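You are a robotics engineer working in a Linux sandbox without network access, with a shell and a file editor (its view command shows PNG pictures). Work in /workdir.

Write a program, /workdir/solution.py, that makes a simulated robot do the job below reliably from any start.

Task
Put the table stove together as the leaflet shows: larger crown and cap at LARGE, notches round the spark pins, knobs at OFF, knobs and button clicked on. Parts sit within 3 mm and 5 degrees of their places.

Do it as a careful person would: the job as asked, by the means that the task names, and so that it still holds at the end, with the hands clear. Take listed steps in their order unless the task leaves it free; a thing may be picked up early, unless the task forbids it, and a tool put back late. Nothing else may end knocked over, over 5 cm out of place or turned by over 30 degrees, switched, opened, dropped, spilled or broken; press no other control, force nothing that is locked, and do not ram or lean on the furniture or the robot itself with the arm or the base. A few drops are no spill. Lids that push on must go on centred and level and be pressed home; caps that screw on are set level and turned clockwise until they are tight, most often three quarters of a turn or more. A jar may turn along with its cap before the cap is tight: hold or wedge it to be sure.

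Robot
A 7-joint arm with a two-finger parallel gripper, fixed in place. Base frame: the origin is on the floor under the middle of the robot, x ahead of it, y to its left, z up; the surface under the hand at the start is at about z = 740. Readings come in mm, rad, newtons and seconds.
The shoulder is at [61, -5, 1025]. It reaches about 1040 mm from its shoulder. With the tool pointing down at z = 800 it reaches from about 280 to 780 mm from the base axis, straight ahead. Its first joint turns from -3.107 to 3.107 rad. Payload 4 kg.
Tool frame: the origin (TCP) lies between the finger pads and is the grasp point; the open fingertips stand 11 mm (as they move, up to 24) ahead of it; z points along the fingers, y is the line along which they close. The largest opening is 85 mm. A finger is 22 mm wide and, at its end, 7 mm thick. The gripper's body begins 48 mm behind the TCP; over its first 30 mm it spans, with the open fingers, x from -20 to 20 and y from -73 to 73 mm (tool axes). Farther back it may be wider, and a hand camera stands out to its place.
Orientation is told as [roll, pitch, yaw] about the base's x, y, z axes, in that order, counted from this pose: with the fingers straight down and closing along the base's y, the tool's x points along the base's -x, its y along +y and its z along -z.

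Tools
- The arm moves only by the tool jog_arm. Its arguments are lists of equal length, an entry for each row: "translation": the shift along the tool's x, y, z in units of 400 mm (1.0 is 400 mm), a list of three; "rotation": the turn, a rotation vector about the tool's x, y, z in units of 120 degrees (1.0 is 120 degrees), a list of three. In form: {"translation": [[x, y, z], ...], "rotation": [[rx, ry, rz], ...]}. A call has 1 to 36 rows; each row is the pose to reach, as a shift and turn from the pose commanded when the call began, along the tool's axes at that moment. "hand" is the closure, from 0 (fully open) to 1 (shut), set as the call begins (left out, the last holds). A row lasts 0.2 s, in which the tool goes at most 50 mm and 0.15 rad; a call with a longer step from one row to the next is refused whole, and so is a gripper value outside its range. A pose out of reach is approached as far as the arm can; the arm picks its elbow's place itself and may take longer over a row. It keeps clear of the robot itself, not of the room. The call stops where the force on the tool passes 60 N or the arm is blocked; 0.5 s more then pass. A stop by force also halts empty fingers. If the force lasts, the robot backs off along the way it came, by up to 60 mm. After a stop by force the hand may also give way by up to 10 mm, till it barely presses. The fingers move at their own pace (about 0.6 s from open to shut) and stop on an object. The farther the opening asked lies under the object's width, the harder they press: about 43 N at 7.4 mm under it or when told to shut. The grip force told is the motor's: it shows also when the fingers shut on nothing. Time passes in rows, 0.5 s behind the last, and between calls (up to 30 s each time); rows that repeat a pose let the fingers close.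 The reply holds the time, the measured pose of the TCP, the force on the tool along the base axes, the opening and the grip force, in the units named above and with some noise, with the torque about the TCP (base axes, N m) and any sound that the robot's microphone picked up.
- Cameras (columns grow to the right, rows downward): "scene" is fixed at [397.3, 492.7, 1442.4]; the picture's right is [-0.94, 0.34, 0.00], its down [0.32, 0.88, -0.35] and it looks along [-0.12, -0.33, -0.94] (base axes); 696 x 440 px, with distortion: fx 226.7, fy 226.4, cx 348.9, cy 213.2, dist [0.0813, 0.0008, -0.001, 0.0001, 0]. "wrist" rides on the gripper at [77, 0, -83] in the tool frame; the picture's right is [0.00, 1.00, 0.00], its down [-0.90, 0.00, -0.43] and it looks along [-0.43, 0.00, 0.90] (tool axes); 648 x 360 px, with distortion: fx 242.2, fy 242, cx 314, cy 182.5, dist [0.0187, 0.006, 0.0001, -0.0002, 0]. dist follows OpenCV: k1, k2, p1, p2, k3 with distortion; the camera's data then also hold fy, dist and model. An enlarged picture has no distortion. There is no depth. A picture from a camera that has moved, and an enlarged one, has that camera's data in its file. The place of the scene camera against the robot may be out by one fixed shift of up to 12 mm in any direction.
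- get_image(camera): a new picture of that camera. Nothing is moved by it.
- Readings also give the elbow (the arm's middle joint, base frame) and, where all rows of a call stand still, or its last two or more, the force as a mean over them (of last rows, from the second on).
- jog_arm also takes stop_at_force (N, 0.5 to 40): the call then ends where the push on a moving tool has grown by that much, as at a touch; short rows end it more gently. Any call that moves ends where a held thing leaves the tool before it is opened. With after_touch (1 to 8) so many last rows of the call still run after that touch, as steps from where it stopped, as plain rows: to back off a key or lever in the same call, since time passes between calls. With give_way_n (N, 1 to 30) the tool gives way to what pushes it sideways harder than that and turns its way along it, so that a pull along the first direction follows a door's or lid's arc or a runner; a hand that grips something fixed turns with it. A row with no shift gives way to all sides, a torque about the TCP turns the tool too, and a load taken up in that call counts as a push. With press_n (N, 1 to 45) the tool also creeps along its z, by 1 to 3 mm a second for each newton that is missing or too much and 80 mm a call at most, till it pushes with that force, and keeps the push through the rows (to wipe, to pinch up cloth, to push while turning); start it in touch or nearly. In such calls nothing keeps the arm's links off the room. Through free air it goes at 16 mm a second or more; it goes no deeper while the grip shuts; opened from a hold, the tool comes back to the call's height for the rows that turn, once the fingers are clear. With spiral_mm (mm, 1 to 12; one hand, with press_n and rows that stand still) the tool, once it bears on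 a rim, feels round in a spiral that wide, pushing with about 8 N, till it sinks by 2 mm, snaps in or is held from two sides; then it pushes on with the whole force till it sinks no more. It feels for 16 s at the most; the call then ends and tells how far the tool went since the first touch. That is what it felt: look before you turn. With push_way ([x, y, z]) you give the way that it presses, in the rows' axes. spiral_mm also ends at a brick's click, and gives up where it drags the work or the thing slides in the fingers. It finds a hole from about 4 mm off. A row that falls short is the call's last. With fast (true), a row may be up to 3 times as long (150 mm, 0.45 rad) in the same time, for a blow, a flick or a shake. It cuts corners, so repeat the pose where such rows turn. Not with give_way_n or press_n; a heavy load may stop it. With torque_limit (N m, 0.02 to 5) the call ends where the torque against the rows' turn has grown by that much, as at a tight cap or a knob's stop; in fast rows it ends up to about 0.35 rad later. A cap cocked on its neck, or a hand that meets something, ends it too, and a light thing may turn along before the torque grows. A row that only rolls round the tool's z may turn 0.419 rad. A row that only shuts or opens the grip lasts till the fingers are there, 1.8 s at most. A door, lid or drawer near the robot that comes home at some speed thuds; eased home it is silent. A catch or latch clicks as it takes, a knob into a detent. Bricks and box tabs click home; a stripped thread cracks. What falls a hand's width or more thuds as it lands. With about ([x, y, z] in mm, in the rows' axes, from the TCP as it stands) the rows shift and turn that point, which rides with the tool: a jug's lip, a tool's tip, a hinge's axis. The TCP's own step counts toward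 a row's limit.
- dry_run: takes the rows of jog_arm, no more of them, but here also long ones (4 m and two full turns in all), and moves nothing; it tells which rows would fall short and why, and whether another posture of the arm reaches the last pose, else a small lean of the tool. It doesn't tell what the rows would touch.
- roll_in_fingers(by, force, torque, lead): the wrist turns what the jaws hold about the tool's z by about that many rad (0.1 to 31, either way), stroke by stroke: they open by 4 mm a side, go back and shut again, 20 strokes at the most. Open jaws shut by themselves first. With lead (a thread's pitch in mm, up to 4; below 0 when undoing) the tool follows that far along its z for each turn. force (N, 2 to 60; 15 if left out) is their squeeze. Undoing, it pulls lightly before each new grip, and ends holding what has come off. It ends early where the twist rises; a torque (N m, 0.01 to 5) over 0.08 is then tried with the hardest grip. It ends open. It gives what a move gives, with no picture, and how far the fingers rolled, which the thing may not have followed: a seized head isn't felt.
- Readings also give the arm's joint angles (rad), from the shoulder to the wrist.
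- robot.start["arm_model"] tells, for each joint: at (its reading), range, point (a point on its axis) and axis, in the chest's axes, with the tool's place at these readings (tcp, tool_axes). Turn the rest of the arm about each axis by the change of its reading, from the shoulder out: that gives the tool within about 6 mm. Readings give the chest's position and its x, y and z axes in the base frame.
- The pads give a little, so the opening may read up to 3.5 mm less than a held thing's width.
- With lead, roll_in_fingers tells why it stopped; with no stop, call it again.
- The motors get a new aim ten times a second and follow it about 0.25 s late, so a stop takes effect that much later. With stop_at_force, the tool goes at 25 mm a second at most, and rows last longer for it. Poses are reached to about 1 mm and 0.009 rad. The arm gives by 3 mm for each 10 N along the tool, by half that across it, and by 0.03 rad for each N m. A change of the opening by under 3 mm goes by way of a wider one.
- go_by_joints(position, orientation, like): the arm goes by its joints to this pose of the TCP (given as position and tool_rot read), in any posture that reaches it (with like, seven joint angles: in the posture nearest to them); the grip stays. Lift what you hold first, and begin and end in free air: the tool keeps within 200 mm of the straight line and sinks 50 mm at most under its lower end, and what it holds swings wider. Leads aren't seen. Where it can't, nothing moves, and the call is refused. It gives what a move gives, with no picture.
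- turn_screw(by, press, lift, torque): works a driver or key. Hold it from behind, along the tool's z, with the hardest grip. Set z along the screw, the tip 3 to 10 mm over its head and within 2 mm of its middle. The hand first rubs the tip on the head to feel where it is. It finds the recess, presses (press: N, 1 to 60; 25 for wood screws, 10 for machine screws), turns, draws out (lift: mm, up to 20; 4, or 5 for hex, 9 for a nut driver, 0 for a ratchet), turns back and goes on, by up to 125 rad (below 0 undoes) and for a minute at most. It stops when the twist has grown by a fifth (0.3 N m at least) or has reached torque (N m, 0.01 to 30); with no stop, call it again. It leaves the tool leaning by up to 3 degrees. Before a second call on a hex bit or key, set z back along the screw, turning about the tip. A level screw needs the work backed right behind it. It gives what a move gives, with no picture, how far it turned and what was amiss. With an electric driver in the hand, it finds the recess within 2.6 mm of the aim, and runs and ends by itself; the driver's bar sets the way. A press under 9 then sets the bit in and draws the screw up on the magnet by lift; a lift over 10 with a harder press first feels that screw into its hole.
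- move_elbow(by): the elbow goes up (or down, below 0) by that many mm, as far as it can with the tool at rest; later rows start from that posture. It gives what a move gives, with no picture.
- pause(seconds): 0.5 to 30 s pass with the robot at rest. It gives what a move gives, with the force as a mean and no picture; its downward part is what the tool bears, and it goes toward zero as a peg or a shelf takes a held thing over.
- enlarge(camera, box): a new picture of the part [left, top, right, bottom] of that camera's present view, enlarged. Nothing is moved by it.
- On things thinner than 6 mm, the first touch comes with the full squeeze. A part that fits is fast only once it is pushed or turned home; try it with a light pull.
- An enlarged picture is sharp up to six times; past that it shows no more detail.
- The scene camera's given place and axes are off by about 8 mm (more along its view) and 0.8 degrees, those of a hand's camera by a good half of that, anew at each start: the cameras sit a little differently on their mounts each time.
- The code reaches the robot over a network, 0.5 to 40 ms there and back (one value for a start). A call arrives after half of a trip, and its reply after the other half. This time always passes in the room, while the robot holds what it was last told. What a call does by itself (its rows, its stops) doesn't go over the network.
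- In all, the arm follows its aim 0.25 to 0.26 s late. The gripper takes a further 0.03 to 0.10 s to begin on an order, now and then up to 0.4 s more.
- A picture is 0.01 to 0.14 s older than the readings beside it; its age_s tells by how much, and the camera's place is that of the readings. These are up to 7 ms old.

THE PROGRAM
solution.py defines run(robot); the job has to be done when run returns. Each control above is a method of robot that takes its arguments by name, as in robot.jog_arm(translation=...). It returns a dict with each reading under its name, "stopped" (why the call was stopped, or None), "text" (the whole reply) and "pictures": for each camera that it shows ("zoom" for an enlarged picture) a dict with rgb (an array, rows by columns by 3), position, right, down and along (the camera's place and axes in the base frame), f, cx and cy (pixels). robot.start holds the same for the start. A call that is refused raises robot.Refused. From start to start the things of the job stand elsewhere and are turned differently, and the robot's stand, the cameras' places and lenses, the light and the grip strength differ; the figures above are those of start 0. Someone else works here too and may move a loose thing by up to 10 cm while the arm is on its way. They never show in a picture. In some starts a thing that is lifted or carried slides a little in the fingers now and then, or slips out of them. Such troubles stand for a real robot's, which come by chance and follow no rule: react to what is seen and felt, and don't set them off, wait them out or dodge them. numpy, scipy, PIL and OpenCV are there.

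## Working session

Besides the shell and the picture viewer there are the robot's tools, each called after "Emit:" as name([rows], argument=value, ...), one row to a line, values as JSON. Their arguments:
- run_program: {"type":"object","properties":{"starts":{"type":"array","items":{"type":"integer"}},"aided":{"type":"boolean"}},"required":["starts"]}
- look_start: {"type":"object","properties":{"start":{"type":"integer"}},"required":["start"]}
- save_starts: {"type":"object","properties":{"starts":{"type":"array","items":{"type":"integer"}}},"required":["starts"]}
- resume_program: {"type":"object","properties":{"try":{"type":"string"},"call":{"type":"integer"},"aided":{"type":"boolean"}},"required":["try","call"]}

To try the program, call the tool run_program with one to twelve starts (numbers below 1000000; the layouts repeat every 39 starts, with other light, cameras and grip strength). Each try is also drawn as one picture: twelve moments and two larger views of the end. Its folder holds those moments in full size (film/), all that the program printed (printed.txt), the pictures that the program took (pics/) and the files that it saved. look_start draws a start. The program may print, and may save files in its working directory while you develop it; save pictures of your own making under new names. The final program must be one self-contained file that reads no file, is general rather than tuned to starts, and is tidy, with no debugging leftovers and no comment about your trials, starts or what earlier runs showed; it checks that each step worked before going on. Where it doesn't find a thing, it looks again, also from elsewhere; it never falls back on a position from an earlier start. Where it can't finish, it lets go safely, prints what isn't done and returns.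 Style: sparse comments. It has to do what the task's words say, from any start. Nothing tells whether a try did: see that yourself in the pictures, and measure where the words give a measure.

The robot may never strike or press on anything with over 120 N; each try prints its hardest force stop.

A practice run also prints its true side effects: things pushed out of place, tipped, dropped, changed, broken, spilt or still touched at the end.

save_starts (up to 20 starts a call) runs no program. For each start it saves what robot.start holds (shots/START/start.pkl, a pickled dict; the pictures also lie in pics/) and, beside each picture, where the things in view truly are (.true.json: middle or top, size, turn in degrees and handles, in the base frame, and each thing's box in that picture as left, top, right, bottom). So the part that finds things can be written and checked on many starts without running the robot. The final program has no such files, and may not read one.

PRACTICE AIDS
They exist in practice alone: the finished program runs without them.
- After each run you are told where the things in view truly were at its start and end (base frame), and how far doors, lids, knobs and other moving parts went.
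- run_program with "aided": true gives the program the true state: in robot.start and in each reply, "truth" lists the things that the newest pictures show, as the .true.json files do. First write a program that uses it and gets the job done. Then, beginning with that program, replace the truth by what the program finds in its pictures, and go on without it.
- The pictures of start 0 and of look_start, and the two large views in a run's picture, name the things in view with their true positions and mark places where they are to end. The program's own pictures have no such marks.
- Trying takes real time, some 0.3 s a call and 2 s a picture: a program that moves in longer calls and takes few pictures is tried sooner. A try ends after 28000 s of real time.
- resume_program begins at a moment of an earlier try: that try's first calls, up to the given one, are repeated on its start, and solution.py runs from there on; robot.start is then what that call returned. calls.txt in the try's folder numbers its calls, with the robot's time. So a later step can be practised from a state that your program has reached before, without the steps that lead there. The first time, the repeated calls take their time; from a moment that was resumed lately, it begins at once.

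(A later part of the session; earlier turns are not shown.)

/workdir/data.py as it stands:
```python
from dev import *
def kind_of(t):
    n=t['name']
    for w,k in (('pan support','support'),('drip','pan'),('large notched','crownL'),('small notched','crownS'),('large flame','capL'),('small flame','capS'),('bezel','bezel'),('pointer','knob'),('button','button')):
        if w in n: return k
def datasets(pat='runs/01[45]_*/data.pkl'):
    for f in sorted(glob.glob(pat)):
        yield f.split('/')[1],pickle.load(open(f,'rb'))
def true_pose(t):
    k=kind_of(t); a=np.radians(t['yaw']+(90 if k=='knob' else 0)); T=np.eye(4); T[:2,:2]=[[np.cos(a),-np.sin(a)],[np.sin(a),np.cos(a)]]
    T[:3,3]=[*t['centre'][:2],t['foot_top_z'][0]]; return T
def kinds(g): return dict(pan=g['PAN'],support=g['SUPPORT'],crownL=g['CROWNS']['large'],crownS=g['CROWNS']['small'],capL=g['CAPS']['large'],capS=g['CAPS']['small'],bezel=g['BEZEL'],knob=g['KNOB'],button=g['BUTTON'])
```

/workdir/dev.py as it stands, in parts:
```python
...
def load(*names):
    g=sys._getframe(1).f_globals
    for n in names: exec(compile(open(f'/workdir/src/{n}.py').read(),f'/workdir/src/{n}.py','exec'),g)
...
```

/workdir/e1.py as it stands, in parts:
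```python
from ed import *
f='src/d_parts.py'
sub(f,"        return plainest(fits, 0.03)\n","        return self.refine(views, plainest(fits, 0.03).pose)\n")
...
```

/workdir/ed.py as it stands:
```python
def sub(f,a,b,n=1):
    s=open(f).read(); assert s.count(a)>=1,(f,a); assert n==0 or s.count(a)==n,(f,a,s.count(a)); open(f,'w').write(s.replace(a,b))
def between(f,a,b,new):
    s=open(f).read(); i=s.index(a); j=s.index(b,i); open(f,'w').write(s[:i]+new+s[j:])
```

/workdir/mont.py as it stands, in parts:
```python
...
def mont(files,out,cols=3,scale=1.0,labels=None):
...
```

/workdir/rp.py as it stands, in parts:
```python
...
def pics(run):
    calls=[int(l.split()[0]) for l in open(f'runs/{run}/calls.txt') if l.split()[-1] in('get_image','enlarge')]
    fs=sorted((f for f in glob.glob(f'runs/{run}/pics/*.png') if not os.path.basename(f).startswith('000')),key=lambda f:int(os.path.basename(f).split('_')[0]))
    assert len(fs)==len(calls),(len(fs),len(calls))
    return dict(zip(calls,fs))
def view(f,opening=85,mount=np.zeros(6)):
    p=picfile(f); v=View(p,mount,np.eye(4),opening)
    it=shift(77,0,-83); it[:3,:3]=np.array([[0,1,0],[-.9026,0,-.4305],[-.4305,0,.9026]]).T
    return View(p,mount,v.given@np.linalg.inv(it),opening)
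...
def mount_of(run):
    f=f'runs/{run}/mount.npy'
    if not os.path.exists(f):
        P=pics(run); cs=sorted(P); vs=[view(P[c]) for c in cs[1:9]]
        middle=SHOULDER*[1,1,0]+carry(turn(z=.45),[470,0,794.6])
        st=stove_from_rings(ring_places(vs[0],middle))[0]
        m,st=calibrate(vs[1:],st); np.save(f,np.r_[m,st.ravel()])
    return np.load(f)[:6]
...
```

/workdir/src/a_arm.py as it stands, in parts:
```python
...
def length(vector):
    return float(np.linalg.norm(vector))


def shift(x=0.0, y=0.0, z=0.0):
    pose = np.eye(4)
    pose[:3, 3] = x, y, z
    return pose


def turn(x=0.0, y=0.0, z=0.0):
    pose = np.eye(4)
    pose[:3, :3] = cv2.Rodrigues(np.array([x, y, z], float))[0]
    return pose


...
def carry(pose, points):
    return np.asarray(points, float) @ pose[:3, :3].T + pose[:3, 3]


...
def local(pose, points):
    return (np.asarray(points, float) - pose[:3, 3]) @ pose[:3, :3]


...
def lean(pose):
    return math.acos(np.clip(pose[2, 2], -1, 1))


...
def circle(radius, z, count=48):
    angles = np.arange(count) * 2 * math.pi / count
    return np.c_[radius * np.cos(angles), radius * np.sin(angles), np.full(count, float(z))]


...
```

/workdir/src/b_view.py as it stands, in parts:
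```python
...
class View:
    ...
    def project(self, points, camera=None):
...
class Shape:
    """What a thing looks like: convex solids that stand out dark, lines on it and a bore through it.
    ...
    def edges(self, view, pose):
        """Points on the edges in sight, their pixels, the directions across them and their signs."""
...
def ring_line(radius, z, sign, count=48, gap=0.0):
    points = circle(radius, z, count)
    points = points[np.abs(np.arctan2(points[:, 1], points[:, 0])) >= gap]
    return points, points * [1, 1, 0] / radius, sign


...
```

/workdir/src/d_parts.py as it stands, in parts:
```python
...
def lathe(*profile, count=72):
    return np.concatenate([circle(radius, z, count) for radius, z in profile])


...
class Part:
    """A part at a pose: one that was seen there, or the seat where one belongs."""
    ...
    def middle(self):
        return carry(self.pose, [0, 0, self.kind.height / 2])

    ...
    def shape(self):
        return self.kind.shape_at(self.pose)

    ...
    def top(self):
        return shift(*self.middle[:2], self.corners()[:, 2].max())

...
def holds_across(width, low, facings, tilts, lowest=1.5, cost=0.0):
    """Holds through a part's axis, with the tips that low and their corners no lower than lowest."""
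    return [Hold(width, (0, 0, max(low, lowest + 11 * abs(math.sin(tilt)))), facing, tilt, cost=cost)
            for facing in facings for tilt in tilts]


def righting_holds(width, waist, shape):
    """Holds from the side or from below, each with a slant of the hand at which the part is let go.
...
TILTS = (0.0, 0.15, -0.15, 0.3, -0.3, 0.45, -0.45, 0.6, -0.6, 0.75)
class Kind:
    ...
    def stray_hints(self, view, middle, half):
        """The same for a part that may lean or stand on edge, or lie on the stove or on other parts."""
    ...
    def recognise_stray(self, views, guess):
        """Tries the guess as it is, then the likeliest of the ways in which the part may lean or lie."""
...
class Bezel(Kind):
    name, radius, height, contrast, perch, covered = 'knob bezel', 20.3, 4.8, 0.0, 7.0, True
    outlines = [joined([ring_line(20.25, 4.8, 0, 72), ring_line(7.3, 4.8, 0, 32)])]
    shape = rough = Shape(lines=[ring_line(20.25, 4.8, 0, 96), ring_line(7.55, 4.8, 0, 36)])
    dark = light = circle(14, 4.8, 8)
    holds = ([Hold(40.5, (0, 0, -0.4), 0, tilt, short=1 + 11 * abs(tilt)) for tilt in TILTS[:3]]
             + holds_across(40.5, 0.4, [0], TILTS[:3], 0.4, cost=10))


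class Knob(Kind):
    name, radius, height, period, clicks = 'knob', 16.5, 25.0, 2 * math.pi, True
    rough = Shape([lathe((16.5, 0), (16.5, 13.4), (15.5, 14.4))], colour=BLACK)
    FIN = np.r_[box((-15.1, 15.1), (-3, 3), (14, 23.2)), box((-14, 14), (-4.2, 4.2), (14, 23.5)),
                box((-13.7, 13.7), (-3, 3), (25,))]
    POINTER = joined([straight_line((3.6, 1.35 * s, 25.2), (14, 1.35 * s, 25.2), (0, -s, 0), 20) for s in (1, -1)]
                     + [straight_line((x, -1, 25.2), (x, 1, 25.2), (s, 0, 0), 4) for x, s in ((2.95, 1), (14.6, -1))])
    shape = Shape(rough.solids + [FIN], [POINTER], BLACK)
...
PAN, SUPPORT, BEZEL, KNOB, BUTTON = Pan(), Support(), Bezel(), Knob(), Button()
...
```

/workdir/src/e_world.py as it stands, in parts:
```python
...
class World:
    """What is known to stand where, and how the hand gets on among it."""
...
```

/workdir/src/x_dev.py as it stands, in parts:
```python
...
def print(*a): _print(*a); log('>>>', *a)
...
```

```bash
cd /workdir; grep -l 'bezel.*tilt 1[5-8][0-9]' runs/*/log.txt runs/*/*/log.txt 2>/dev/null; grep -h 'DROP knob bezel' runs/*/log.txt runs/*/*/log.txt 2>/dev/null | head -50; ls runs | tail -30; cat rp.py
```

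```text
runs/033_start128/log.txt
DROP knob bezel from [-133. -106.   67.] to [-136. -103.    3.] tilt 0 rest 0
DROP knob bezel from [ -98. -107.   65.] to [ -91. -109.   12.] tilt 26 rest 9
DROP knob bezel from [-218.  -81.   67.] to [-210.  -86.    2.] tilt 0 rest -0
DROP knob bezel from [155. -99.  65.] to [ 142. -100.    2.] tilt 0 rest -0
DROP knob bezel from [-109. -107.   34.] to [-110. -107.    2.] tilt 0 rest 0
DROP knob bezel from [176. -94.  66.] to [171. -95.   2.] tilt 0 rest 0
>>> DROP knob bezel from [-165. -100.   68.] to [-165.  -99.    2.] tilt 0 call 275
>>> DROP knob bezel from [291. -72.  56.] to [274. -82. -43.] tilt 15 call 327
>>> DROP knob bezel from [153. -93.  65.] to [148. -97.   3.] tilt 0 call 373
>>> DROP knob bezel from [ 128. -100.   68.] to [ 132. -103.    5.] tilt 8 call 246
036_start148
036_start149
036_start150
036_start151
036_start152
036_start153
037_start149
037_start151
038_start144
038_start149
038_start150
038_start151
039_start144
039_start147
039_start149
039_start150
039_start151
039_start152
040_start154
040_start155
040_start156
040_start157
040_start158
040_start159
040_start160
040_start161
040_start162
040_start163
040_start164
040_start165
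"""replay helpers: pictures of a run by call number"""
from data import *
import re
load('a_arm','b_view','c_stove','d_parts','e_world')
K={k.name:k for k in KINDS}
def pics(run):
    calls=[int(l.split()[0]) for l in open(f'runs/{run}/calls.txt') if l.split()[-1] in('get_image','enlarge')]
    fs=sorted((f for f in glob.glob(f'runs/{run}/pics/*.png') if not os.path.basename(f).startswith('000')),key=lambda f:int(os.path.basename(f).split('_')[0]))
    assert len(fs)==len(calls),(len(fs),len(calls))
    return dict(zip(calls,fs))
def view(f,opening=85,mount=np.zeros(6)):
    p=picfile(f); v=View(p,mount,np.eye(4),opening)
    it=shift(77,0,-83); it[:3,:3]=np.array([[0,1,0],[-.9026,0,-.4305],[-.4305,0,.9026]]).T
    return View(p,mount,v.given@np.linalg.inv(it),opening)
def entries(run,who,name):
    for l in open(f'runs/{run}/log.txt'):
        m=re.match(r'(\d+) (\S+) (.*) score (\S+) .*\] \[(.*)\] lean (\S+) TRUE d=\[(.*)\]',l)
        if m and m[2]==who and m[3]==name:
            yield int(m[1]),float(m[4]),np.array(m[5].split(),float),np.array(m[7].split(),float)
def mount_of(run):
    f=f'runs/{run}/mount.npy'
    if not os.path.exists(f):
        P=pics(run); cs=sorted(P); vs=[view(P[c]) for c in cs[1:9]]
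        middle=SHOULDER*[1,1,0]+carry(turn(z=.45),[470,0,794.6])
        st=stove_from_rings(ring_places(vs[0],middle))[0]
        m,st=calibrate(vs[1:],st); np.save(f,np.r_[m,st.ravel()])
    return np.load(f)[:6]
def all_entries(run):
    for l in open(f'runs/{run}/log.txt'):
        m=re.match(r'(\d+) (\S+) (.*) score (\S+) .*\] \[(.*)\] lean (\S+) TRUE d=\[(.*)\]',l)
        if m: yield int(m[1]),m[2],m[3],float(m[4]),np.array(m[5].split(),float),np.array(m[7].split(),float)
```

```bash
cd /workdir; grep -n 'bezel' runs/033_start128/log.txt | cut -c1-200 | tail -40; ls runs/033_start128 | head -5; ls runs/033_start128 | wc -l; ls runs/033_start128/pics | wc -l
```

```text
714:590 pick<fill knob bezel score 0.70 sight 0.78 swell 0.0 [ 2.6  0.2  0.6  0.2  5.3 -0. ] [ 418.5 -348.7  750.9] lean 10.4 TRUE d=[-2.1 -1.6  1.3] yaw -0 tilt 15
715:590 pick<fill knob bezel score 0.87 sight 0.79 swell 0.0 [ 0.1 -0.   0.   0.1 -0.   0. ] [ 420.2 -347.3  749.8] lean 15.2 TRUE d=[-0.2 -0.1  0.1] yaw -0 tilt 15
721:596 recognise<examine knob bezel score 0.91 sight 1.00 swell 0.0 [-0.   0.3  0.9  0.9 -0.2 -0. ] [ 429.4 -328.4  748.6] lean 13.5 TRUE d=[-0.6  0.1 -0. ] yaw 0 tilt 167
722:>>> search knob bezel level
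727:603 stray3 knob bezel score 0.86 sight 1.00 swell 0.0 [-0.2  0.3  0.1 -0.3  1.  -0. ] [ 429.2 -328.1  748.7] lean 13.2 TRUE d=[-0.7  0.3  0.1] yaw -0 tilt 167
731:607 measure<approach knob bezel score 0.88 sight 1.00 swell 0.0 [ 0.4  0.3  0.2  0.4 -0.5 -0. ] [ 429.7 -327.9  749. ] lean 13.6 TRUE d=[-0.3  0.5  0.3] yaw 0 tilt 167
732:607 measure<approach knob bezel score 0.86 sight 1.00 swell 0.0 [-0. -0. -0.  0. -0.  0.] [ 429.6 -327.9  749. ] lean 13.6 TRUE d=[-0.3  0.5  0.3] yaw 0 tilt 167
736:611 pick<fill knob bezel score 0.88 sight 0.79 swell 0.0 [ 0.1 -1.  -0.3 -0.5 -0.2  0. ] [ 429.8 -327.9  748.7] lean 13.6 TRUE d=[-0.2  0.6  0. ] yaw 0 tilt 167
737:611 pick<fill knob bezel score 0.89 sight 0.79 swell 0.0 [-0.  0. -0. -0. -0.  0.] [ 429.8 -327.9  748.6] lean 13.6 TRUE d=[-0.3  0.5 -0. ] yaw -0 tilt 167
738:611 pick<fill knob bezel score 0.88 sight 0.79 swell 0.0 [-0.   0.  -0.  -0.1 -0.   0. ] [ 429.8 -327.9  748.7] lean 13.6 TRUE d=[-0.2  0.6  0. ] yaw -0 tilt 167
739:611 pick<fill knob bezel score 0.89 sight 0.79 swell 0.0 [-0.   0.  -0.  -0.1 -0.   0. ] [ 429.8 -327.9  748.6] lean 13.6 TRUE d=[-0.3  0.5 -0. ] yaw 0 tilt 167
742:614 check_load<g knob bezel score 0.88 sight 0.79 swell 0.0 [-0.1 -0.1 -0.  -0.1  0.  -0. ] [346.1  48.2 828.5] lean 0.3 TRUE d=[ 0.2  0.2 -0.1] yaw -0 tilt 179
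743:614 check_load<g knob bezel score 0.88 sight 0.79 swell 0.0 [-0.3 -0.1 -0.3 -0.   0.2 -0. ] [345.9  48.2 828.3] lean 0.5 TRUE d=[-0.1  0.2 -0.3] yaw -0 tilt 179
744:614 check_load<g knob bezel score 0.87 sight 0.79 swell 0.0 [-0.1 -0.1 -0.  -0.1  0.  -0. ] [346.2  48.2 828.5] lean 0.3 TRUE d=[ 0.2  0.2 -0.1] yaw -0 tilt 179
745:slide knob bezel [-0. -0.  0.  0.  0.  0.] 39.3
748:down knob bezel [ 0.7  0.3  0.4 -0.1  0.  -0.2] True [0.4 0.3 0.5]
749:home knob bezel True [ 0.7  0.3  0.4 -0.1  0.  -0.2] []
752:619 is_seated<g knob bezel score 0.73 sight 1.00 swell 0.0 [-0.6  0.1  0.  -0.  -0.  -0. ] [347.1  48.3 794.8] lean 0.0 TRUE d=[0.1 0.3 0.2] yaw 0 tilt 180
753:seated knob bezel
754:>>> filled knob bezel 619
756:621 recognise<examine knob bezel score 0.86 sight 1.00 swell 0.0 [-0.1 -0.2  0.7 -2.4  1.6 -0. ] [404.5 220.4 752.6] lean 6.0 TRUE d=[-0.4  0.6  1.9] yaw 0 tilt 0
759:624 measure<approach knob bezel score 0.86 sight 1.00 swell 0.0 [ 0.3  0.2 -1.4  4.6 -3.5 -0. ] [404.7 220.4 751.1] lean 0.3 TRUE d=[-0.3  0.4  0.5] yaw -0 tilt 0
760:624 measure<approach knob bezel score 0.94 sight 1.00 swell 0.0 [-0. -0. -0.  0. -0.  0.] [404.7 220.4 751.1] lean 0.3 TRUE d=[-0.3  0.4  0.5] yaw -0 tilt 0
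761:624 measure<approach knob bezel score 0.94 sight 1.00 swell 0.0 [-0.1  0.  -0.1  0.   0.   0. ] [404.6 220.5 750.9] lean 0.0 TRUE d=[-0.4  0.5  0.3] yaw -0 tilt 0
764:627 measure<approach knob bezel score 0.78 sight 1.00 swell 0.0 [-0.2  1.8  0.5 -5.6  0.1 -0. ] [404.4 222.2 751.4] lean 5.6 TRUE d=[-0.6  2.5  0.8] yaw -0 tilt 0
765:627 measure<approach knob bezel score 0.77 sight 1.00 swell 0.0 [-0.  0.  0. -0. -0. -0.] [404.4 222.3 751.4] lean 5.6 TRUE d=[-0.6  2.5  0.8] yaw -0 tilt 0
766:627 measure<approach knob bezel score 0.83 sight 1.00 swell 0.0 [ 0.  -1.2 -0.4  0.  -0.   0. ] [404.4 221.  750.6] lean 0.0 TRUE d=[-0.6  1.  -0. ] yaw -0 tilt 0
770:631 pick<fill knob bezel score 0.78 sight 0.81 swell 0.0 [-0.7 -0.7  0.1 -0.1 -0.2 -0. ] [404.4 220.5 750.8] lean 0.1 TRUE d=[-0.6  0.5 -0.8] yaw 0 tilt 0
771:631 pick<fill knob bezel score 0.73 sight 0.81 swell 0.0 [ 0.1 -0.   0.1 -0.  -0.  -0. ] [404.4 220.7 751. ] lean 0.1 TRUE d=[-0.6  0.7 -0.6] yaw -0 tilt 0
772:631 pick<fill knob bezel score 0.80 sight 0.81 swell 0.0 [ 0.5 -0.   0.5  0.1  0.4 -0. ] [404.4 221.  751.3] lean 0.3 TRUE d=[-0.6  1.1 -0.3] yaw -0 tilt 0
773:631 pick<fill knob bezel score 0.78 sight 0.81 swell 0.0 [-0. -0. -0.  0. -0. -0.] [404.4 220.5 750.8] lean 0.1 TRUE d=[-0.6  0.5 -0.8] yaw 0 tilt 0
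777:635 check_load<g knob bezel score 0.88 sight 0.79 swell 0.0 [-0.1 -0.  -0.4 -0.1 -0.  -0. ] [ 336.2 -171.2  829.3] lean 0.3 TRUE d=[-0.8  0.8 -0.3] yaw 0 tilt 0
778:635 check_load<g knob bezel score 0.89 sight 0.79 swell 0.0 [ 0.1 -0.  -0.2 -0.1 -0.2 -0. ] [ 336.3 -171.3  829.5] lean 0.3 TRUE d=[-0.7  0.7 -0.1] yaw 0 tilt 0
779:635 check_load<g knob bezel score 0.89 sight 0.79 swell 0.0 [-0.1 -0.  -0.4 -0.1 -0.  -0. ] [ 336.2 -171.2  829.3] lean 0.3 TRUE d=[-0.8  0.8 -0.3] yaw 0 tilt 0
780:slide knob bezel [ 0.  0.  0. -0. -0.  0.] 40.0
783:down knob bezel [ 0.1  0.1 -0.8  0.  -0.  -0.1] True [-0.6 -0.2  1. ]
784:home knob bezel True [ 0.1  0.1 -0.8  0.  -0.  -0.1] []
787:640 is_seated<g knob bezel score 0.91 sight 1.00 swell 0.0 [-0.7 -0.3  0.  -0.   0.  -0. ] [ 335.6 -171.3  794.8] lean 0.0 TRUE d=[-0.4  0.7  0.2] yaw 0 tilt 0
788:seated knob bezel
789:>>> filled knob bezel 640
calls.txt
f0020_recognise.jpg
f0021_recognise.jpg
f0022_recognise.jpg
f0023_recognise.jpg
204
604
```

```bash
cd /workdir; cat > t62.py <<'EOF'
from rp import *
P=pics('033_start128')
fs=[P[c] for c in (587,590,596,603,607,611,614,619,621,624,635,640) if c in P]
print(fs)
os.system('python3 mont.py v/bz.png 4 1 '+' '.join(fs))
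EOF
python3 t62.py; cat mont.py
```

```text
['runs/033_start128/pics/645_zoom.png', 'runs/033_start128/pics/651_zoom.png', 'runs/033_start128/pics/658_zoom.png', 'runs/033_start128/pics/662_zoom.png', 'runs/033_start128/pics/667_zoom.png', 'runs/033_start128/pics/670_zoom.png', 'runs/033_start128/pics/675_zoom.png', 'runs/033_start128/pics/677_zoom.png', 'runs/033_start128/pics/680_zoom.png', 'runs/033_start128/pics/691_zoom.png', 'runs/033_start128/pics/696_zoom.png']
import sys,cv2,numpy as np
def mont(files,out,cols=3,scale=1.0,labels=None):
    ims=[cv2.imread(f) if isinstance(f,str) else f for f in files]
    ims=[cv2.resize(i,None,fx=scale,fy=scale,interpolation=cv2.INTER_CUBIC if scale>1 else cv2.INTER_AREA) for i in ims]
    h=max(i.shape[0] for i in ims); w=max(i.shape[1] for i in ims)
    rows=(len(ims)+cols-1)//cols
    M=np.zeros((rows*h,cols*w,3),np.uint8)
    for k,i in enumerate(ims):
        if i.ndim==2: i=cv2.cvtColor(i,cv2.COLOR_GRAY2BGR)
        y,x=k//cols*h,k%cols*w
        M[y:y+i.shape[0],x:x+i.shape[1]]=i
        if labels: cv2.putText(M,str(labels[k]),(x+4,y+16),0,0.5,(0,255,255),1)
    cv2.imwrite(out,M)
if __name__=='__main__':
    mont(sys.argv[4:],sys.argv[1],int(sys.argv[2]),float(sys.argv[3]),[f.split('/')[-1][:-4] for f in sys.argv[4:]])
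```

View /workdir/v/bz.png

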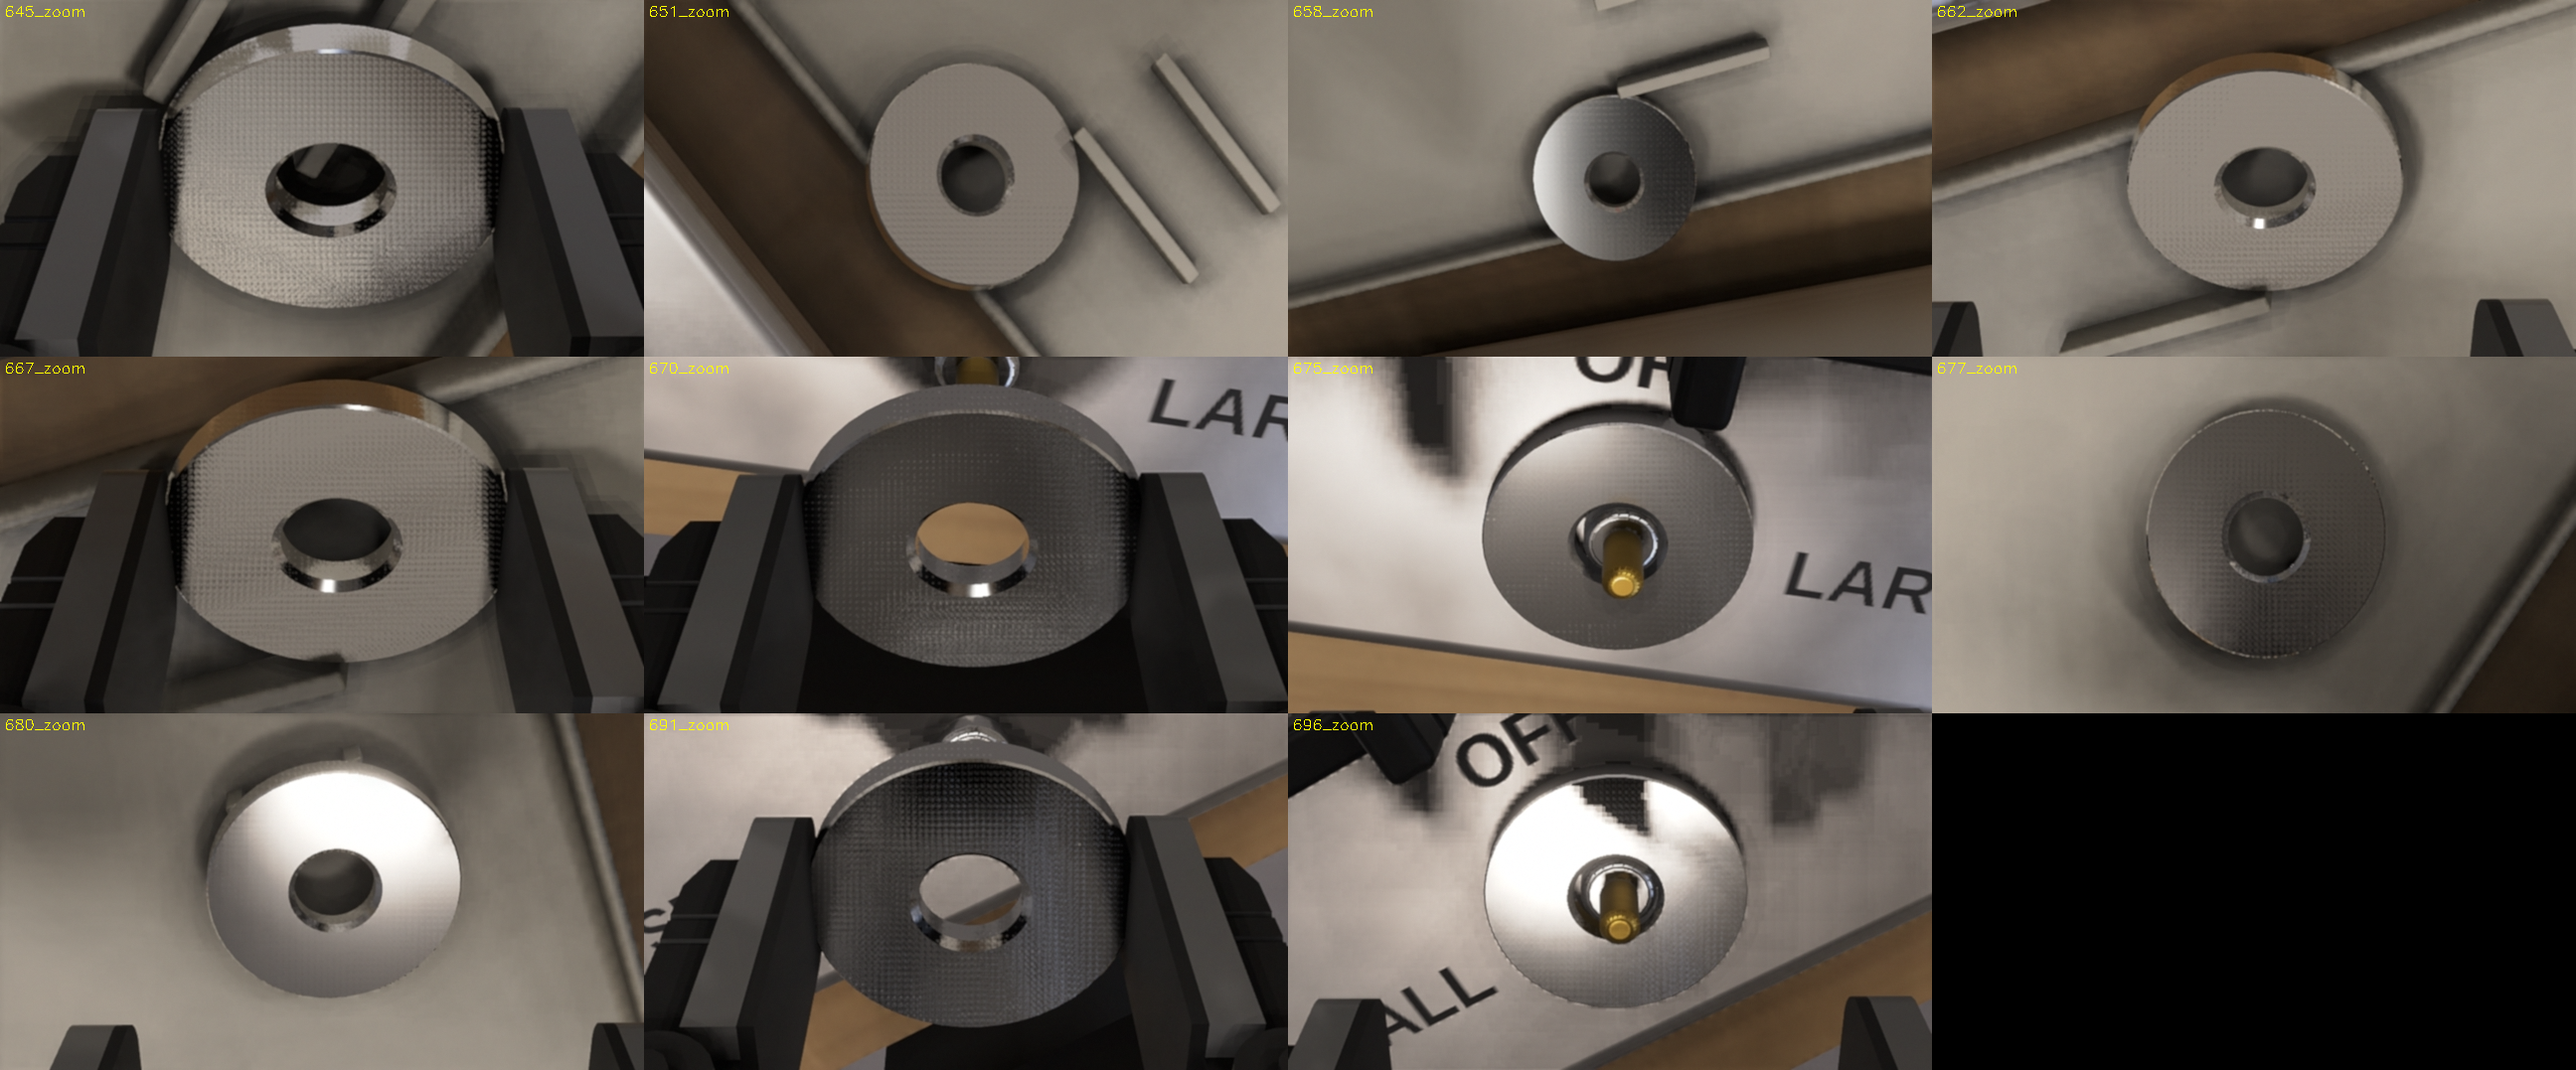

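```bash
cd /workdir; cat > t63.py <<'EOF'
from ed import *
sub('src/d_parts.py', '''             + holds_across(40.5, 0.4, [0], TILTS[:3], 0.4, cost=10))
''', '''             + holds_across(40.5, 0.4, [0], TILTS[:3], 0.4, cost=10))
    toppled = Shape([lathe((20.25, 0), (20.25, 4.8))], shape.lines, sign=0,
                    under=[ring_line(20.25, 0, 0, 96), ring_line(7.55, 0, 0, 36)])
    righting = righting_holds(40.5, 2.4, toppled)

    def refine(self, views, guess):
        """Its two faces are alike, so the one that is higher counts as its top."""
        flipped = guess @ shift(z=self.height) @ turn(x=math.pi)
        return super().refine(views, min(guess, flipped, key=lean))
''')
EOF
python3 t63.py; cat data.py | head -40; grep -n . runs/040_start160/printed.txt | head; sed -n 1,3p runs/040_start160/calls.txt; ls runs/040_start160; ls runs/040_start160/pics | sed -n '620,680p' | grep png | tr '\n' ' '
```

```text
from dev import *
def kind_of(t):
    n=t['name']
    for w,k in (('pan support','support'),('drip','pan'),('large notched','crownL'),('small notched','crownS'),('large flame','capL'),('small flame','capS'),('bezel','bezel'),('pointer','knob'),('button','button')):
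        if w in n: return k
def datasets(pat='runs/01[45]_*/data.pkl'):
    for f in sorted(glob.glob(pat)):
        yield f.split('/')[1],pickle.load(open(f,'rb'))
def true_pose(t):
    k=kind_of(t); a=np.radians(t['yaw']+(90 if k=='knob' else 0)); T=np.eye(4); T[:2,:2]=[[np.cos(a),-np.sin(a)],[np.sin(a),np.cos(a)]]
    T[:3,3]=[*t['centre'][:2],t['foot_top_z'][0]]; return T
def kinds(g): return dict(pan=g['PAN'],support=g['SUPPORT'],crownL=g['CROWNS']['large'],crownS=g['CROWNS']['small'],capL=g['CAPS']['large'],capS=g['CAPS']['small'],bezel=g['BEZEL'],knob=g['KNOB'],button=g['BUTTON'])
1:Trying again: the arm was stopped on its way: stopped in row 9: the held thing left the tool; the commanded pose is now the measured one.
2:Trying again: the small cap slipped out of the fingers.
3:Trying again: the arm was stopped on its way: stopped in row 7: the held thing left the tool; the commanded pose is now the measured one.
4:Stopped: no knob bezel was found. Not in place: knob bezel, knob, knob, spark button.
1 0.0 s get_image
2 7.6 s go_by_joints
3 7.7 s get_image
calls.txt
film
film.png
pics
printed.txt
solution.py
```

```bash
cd /workdir; cat > t64.py <<'EOF'
from rp import *
import time
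run='040_start160'
P=pics(run); m=mount_of(run); st=np.load(f'runs/{run}/mount.npy')[6:].reshape(4,4)
by={int(os.path.basename(f).split('_')[0]):f for f in P.values()}
print([ (k,os.path.basename(by[k])[4:8]) for k in sorted(by) if 305<k<345])
W=World(st,-1)
# wide views after the slip
for k in sorted(by):
    if 305<k<420 and 'wrist' in by[k]:
        v=view(by[k],27,m)
        print(k, local(st,v.eye).round())
EOF
python3 t64.py
```

```text
[(307, 'zoom'), (310, 'zoom'), (312, 'zoom'), (314, 'wris'), (315, 'zoom'), (316, 'zoom'), (318, 'wris'), (319, 'zoom'), (320, 'zoom'), (322, 'zoom'), (325, 'zoom'), (328, 'zoom'), (330, 'zoom'), (332, 'zoom'), (335, 'zoom'), (338, 'wris'), (339, 'zoom'), (340, 'zoom'), (341, 'zoom'), (343, 'zoom')]
314 [418. 128. 251.]
318 [ 416. -109.  250.]
338 [-55. -45. 214.]
352 [-397. -120.  251.]
379 [-418.  128.  252.]
390 [-132.   60.  299.]
393 [114.  88. 293.]
406 [ 23.  -1. 268.]
414 [421. 129. 251.]
```

```bash
cd /workdir; cat > t64.py <<'EOF'
from rp import *
import time
np.set_printoptions(precision=1,suppress=True)
run='040_start160'
P=pics(run); m=mount_of(run); st=np.load(f'runs/{run}/mount.npy')[6:].reshape(4,4)
by={int(os.path.basename(f).split('_')[0]):f for f in P.values()}
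W=World(st,-1)
def overlay(v, shape, pose, label):
    im = v.rgb[..., ::-1].copy()
    for u in shape.edges(v, pose)[1]: cv2.circle(im, tuple((u * 16).astype(int).tolist()), 9, (0, 255, 0), -1, cv2.LINE_AA, 4)
    cv2.putText(im, label, (4, 16), 0, 0.55, (0, 255, 255), 1); return im
ims=[]
for k in (314,318,338):
    v=view(by[k],27,m)
    hs=sorted(BEZEL.stray_hints(v,carry(st,[250,-100,-51]),220),key=lambda h:-h.score)
    print(k)
    for h in hs[:10]: print('  ',local(st,h.middle),round(math.degrees(lean(h.pose))),round(h.score,2))
    if k==318:
        H=hs; ims.append(overlay(v,hs[0].shape,hs[0].pose,'wide'))
for ks in ((319,),(320,),(322,325,328),(330,332,335)):
    vs=[view(by[k],27,m) for k in ks]
    # hints that lie in the picture
    for h in H[:10]:
        px=vs[0].project(h.middle[None])[0]
        if np.all(np.abs(px-vs[0].size/2)<vs[0].size/4):
            t=time.time(); f=BEZEL.recognise_stray(vs,h.pose); p=Part(BEZEL,f.pose)
            print(ks,local(st,h.middle),'->',local(st,p.middle),round(math.degrees(lean(p.pose))),round(f.score,2),np.round(f.scores,2),round(time.time()-t,1))
    ims+= [overlay(v,p.shape,p.pose,str(ks)) for v in vs]
from mont import mont
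mont(ims,'v/bz.png',3,0.8)
EOF
python3 t64.py
```

```text
314
   [ 50.5 115.1 -30.5] 92 0.99
   [ 50.   97.5 -31. ] 95 0.91
   [159.  103.1  21.7] 95 0.89
   [106.7 102.8  21.8] 95 0.89
   [259.6 -56.3   6.4] 19 0.52
   [ 222.  -106.9  -50. ] 6 0.5
   [242.6 -73.5 -18.6] 19 0.49
   [ 301.9 -100.4  -34.1] 12 0.49
   [ 295.3 -111.6  -48.4] 12 0.47
   [256.5 100.2 -29.7] 76 0.45
318
   [243.1 -87.6 -18.8] 16 0.64
   [237.  -86.8 -27.8] 13 0.63
   [165.8 -61.3  22.7] 82 0.56
   [142.1   4.3  27.2] 3 0.55
   [116.5 -50.7 -29.7] 84 0.55
   [227.6 -85.1 -42.1] 11 0.55
   [ 297.4 -114.4  -49.2] 3 0.52
   [131.4   8.3  19.1] 3 0.52
   [ 300.5 -114.5  -41. ] 8 0.51
   [255.5 -87.9   6.1] 7 0.49
338
   [103.9 -59.2  20.2] 93 0.81
   [ 48.1 -59.1  21.5] 94 0.74
   [ 70.5 -62.4 -31.5] 94 0.73
   [ 278.3 -112.1  -35.1] 3 0.48
   [ 298.8 -115.4  -48.7] 7 0.47
   [272.5 -51.1 -31.8] 120 0.4
   [ 213.6 -100.    15.9] 2 0.36
   [ 279.3 -108.2  -30.6] 133 0.36
   [ 258.4 -108.   -20.6] 4 0.34
   [ 226.8 -102.8    6.2] 5 0.34
(319,) [243.1 -87.6 -18.8] -> [227.4 -86.3 -33. ] 90 0.79 [0.8] 1.1
(319,) [237.  -86.8 -27.8] -> [230.4 -86.  -33.1] 25 0.74 [0.7] 1.0
(319,) [227.6 -85.1 -42.1] -> [227.2 -86.3 -33.2] 90 0.79 [0.8] 1.0
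(319,) [255.5 -87.9   6.1] -> [242.  -86.6  -9.5] 86 0.49 [0.5] 1.1
(320,) [243.1 -87.6 -18.8] -> [230.4 -86.  -33.2] 25 0.73 [0.7] 1.1
(320,) [237.  -86.8 -27.8] -> [230.4 -86.  -33.1] 25 0.71 [0.7] 1.0
(320,) [227.6 -85.1 -42.1] -> [227.2 -86.2 -33.2] 90 0.76 [0.8] 1.1
(320,) [255.5 -87.9   6.1] -> [238.8 -88.8 -13.2] 88 0.57 [0.6] 1.1
(322, 325, 328) [243.1 -87.6 -18.8] -> [229.1 -92.7  -3.2] 72 0.37 [0.2 0.7 0.2] 3.0
(322, 325, 328) [237.  -86.8 -27.8] -> [228.3 -92.4  -1. ] 72 0.38 [0.2 0.8 0.2] 3.0
(322, 325, 328) [227.6 -85.1 -42.1] -> [222.7 -86.2 -32.7] 83 0.4 [0.7 0.2 0.2] 3.0
(322, 325, 328) [255.5 -87.9   6.1] -> [238.7 -87.8 -15.9] 72 0.4 [0.2 0.7 0.2] 3.0
(330, 332, 335) [243.1 -87.6 -18.8] -> [231.7 -90.8  -7.3] 71 0.26 [0.2 0.4 0.2] 3.0
(330, 332, 335) [237.  -86.8 -27.8] -> [224.3 -86.9 -34.8] 87 0.35 [0.4 0.3 0.4] 3.0
(330, 332, 335) [227.6 -85.1 -42.1] -> [229.  -86.2 -34.6] 38 0.31 [0.1 0.1 0.7] 3.5
(330, 332, 335) [255.5 -87.9   6.1] -> [254.3 -82.6  22.3] 87 0.36 [0.7 0.1 0.3] 3.4
```

View /workdir/v/bz.png

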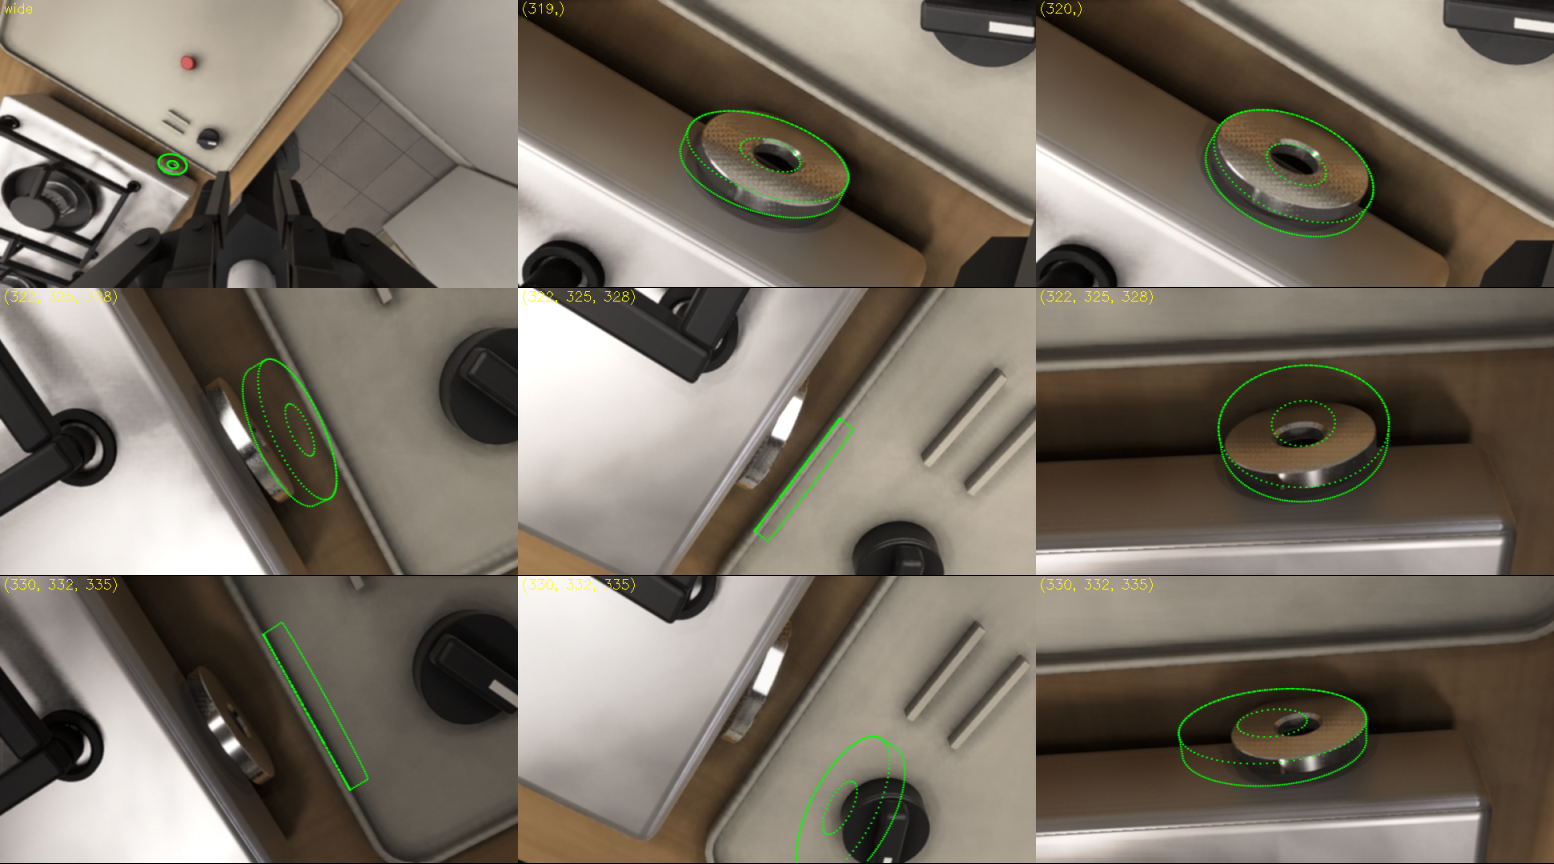

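```bash
cd /workdir; cat > t65.py <<'EOF'
from rp import *
import time
np.set_printoptions(precision=1,suppress=True)
run='040_start160'
P=pics(run); m=mount_of(run); st=np.load(f'runs/{run}/mount.npy')[6:].reshape(4,4)
by={int(os.path.basename(f).split('_')[0]):f for f in P.values()}
def overlay(v, shape, pose, label):
    im = v.rgb[..., ::-1].copy()
    for u in shape.edges(v, pose)[1]: cv2.circle(im, tuple((u * 16).astype(int).tolist()), 9, (0, 255, 0), -1, cv2.LINE_AA, 4)
    cv2.putText(im, label, (4, 16), 0, 0.55, (0, 255, 255), 1); return im
ims=[]
v=view(by[318],27,m)
H=sorted(BEZEL.stray_hints(v,carry(st,[250,-100,-51]),220),key=lambda h:-h.score)
H=[h for h in H if length(local(st,h.middle)[:2]-[230,-86])<20]
leads=[]
for h in H:
    f=BEZEL.recognise_stray([view(by[319],27,m)],h.pose); p=Part(BEZEL,f.pose); leads.append(p)
    print(local(st,h.middle),'->',local(st,p.middle),round(math.degrees(lean(p.pose))),round(f.score,2))
for ks in ((322,325,328),(330,332,335)):
    vs=[view(by[k],27,m) for k in ks]
    for h in leads[:3]:
        t=time.time(); f=BEZEL.recognise_stray(vs,h.pose); p=Part(BEZEL,f.pose)
        print(ks,local(st,h.middle),round(math.degrees(lean(h.pose))),'->',local(st,p.middle),round(math.degrees(lean(p.pose))),round(f.score,2),np.round(f.scores,2),round(time.time()-t,1))
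        if h is leads[0]: ims+= [overlay(v,p.shape,p.pose,str(ks)) for v in vs]
from mont import mont
mont(ims,'v/bz.png',3,0.8)
EOF
python3 t65.py
```

```text
[243.1 -87.6 -18.8] -> [227.4 -86.3 -33. ] 90 0.79
[237.  -86.8 -27.8] -> [230.4 -86.  -33.1] 25 0.74
[227.6 -85.1 -42.1] -> [227.2 -86.3 -33.2] 90 0.79
[233.5 -86.5 -28.3] -> [227.3 -86.3 -33.1] 90 0.79
[229.5 -86.8 -31.1] -> [230.4 -86.  -33.2] 25 0.75
(322, 325, 328) [227.4 -86.3 -33. ] 90 -> [226.4 -86.5 -34.3] 90 0.52 [0.7 0.2 0.6] 3.2
(322, 325, 328) [230.4 -86.  -33.1] 25 -> [224.1 -86.5 -42.4] 83 0.39 [0.5 0.2 0.4] 3.9
(322, 325, 328) [227.2 -86.3 -33.2] 90 -> [226.4 -86.5 -34.3] 90 0.51 [0.7 0.2 0.6] 3.4
(330, 332, 335) [227.4 -86.3 -33. ] 90 -> [226.2 -86.4 -34.5] 90 0.55 [0.7 0.3 0.6] 4.0
(330, 332, 335) [230.4 -86.  -33.1] 25 -> [229.1 -86.2 -34.5] 38 0.34 [0.1 0.2 0.7] 3.5
(330, 332, 335) [227.2 -86.3 -33.2] 90 -> [226.2 -86.4 -34.5] 90 0.54 [0.6 0.4 0.6] 3.5
```

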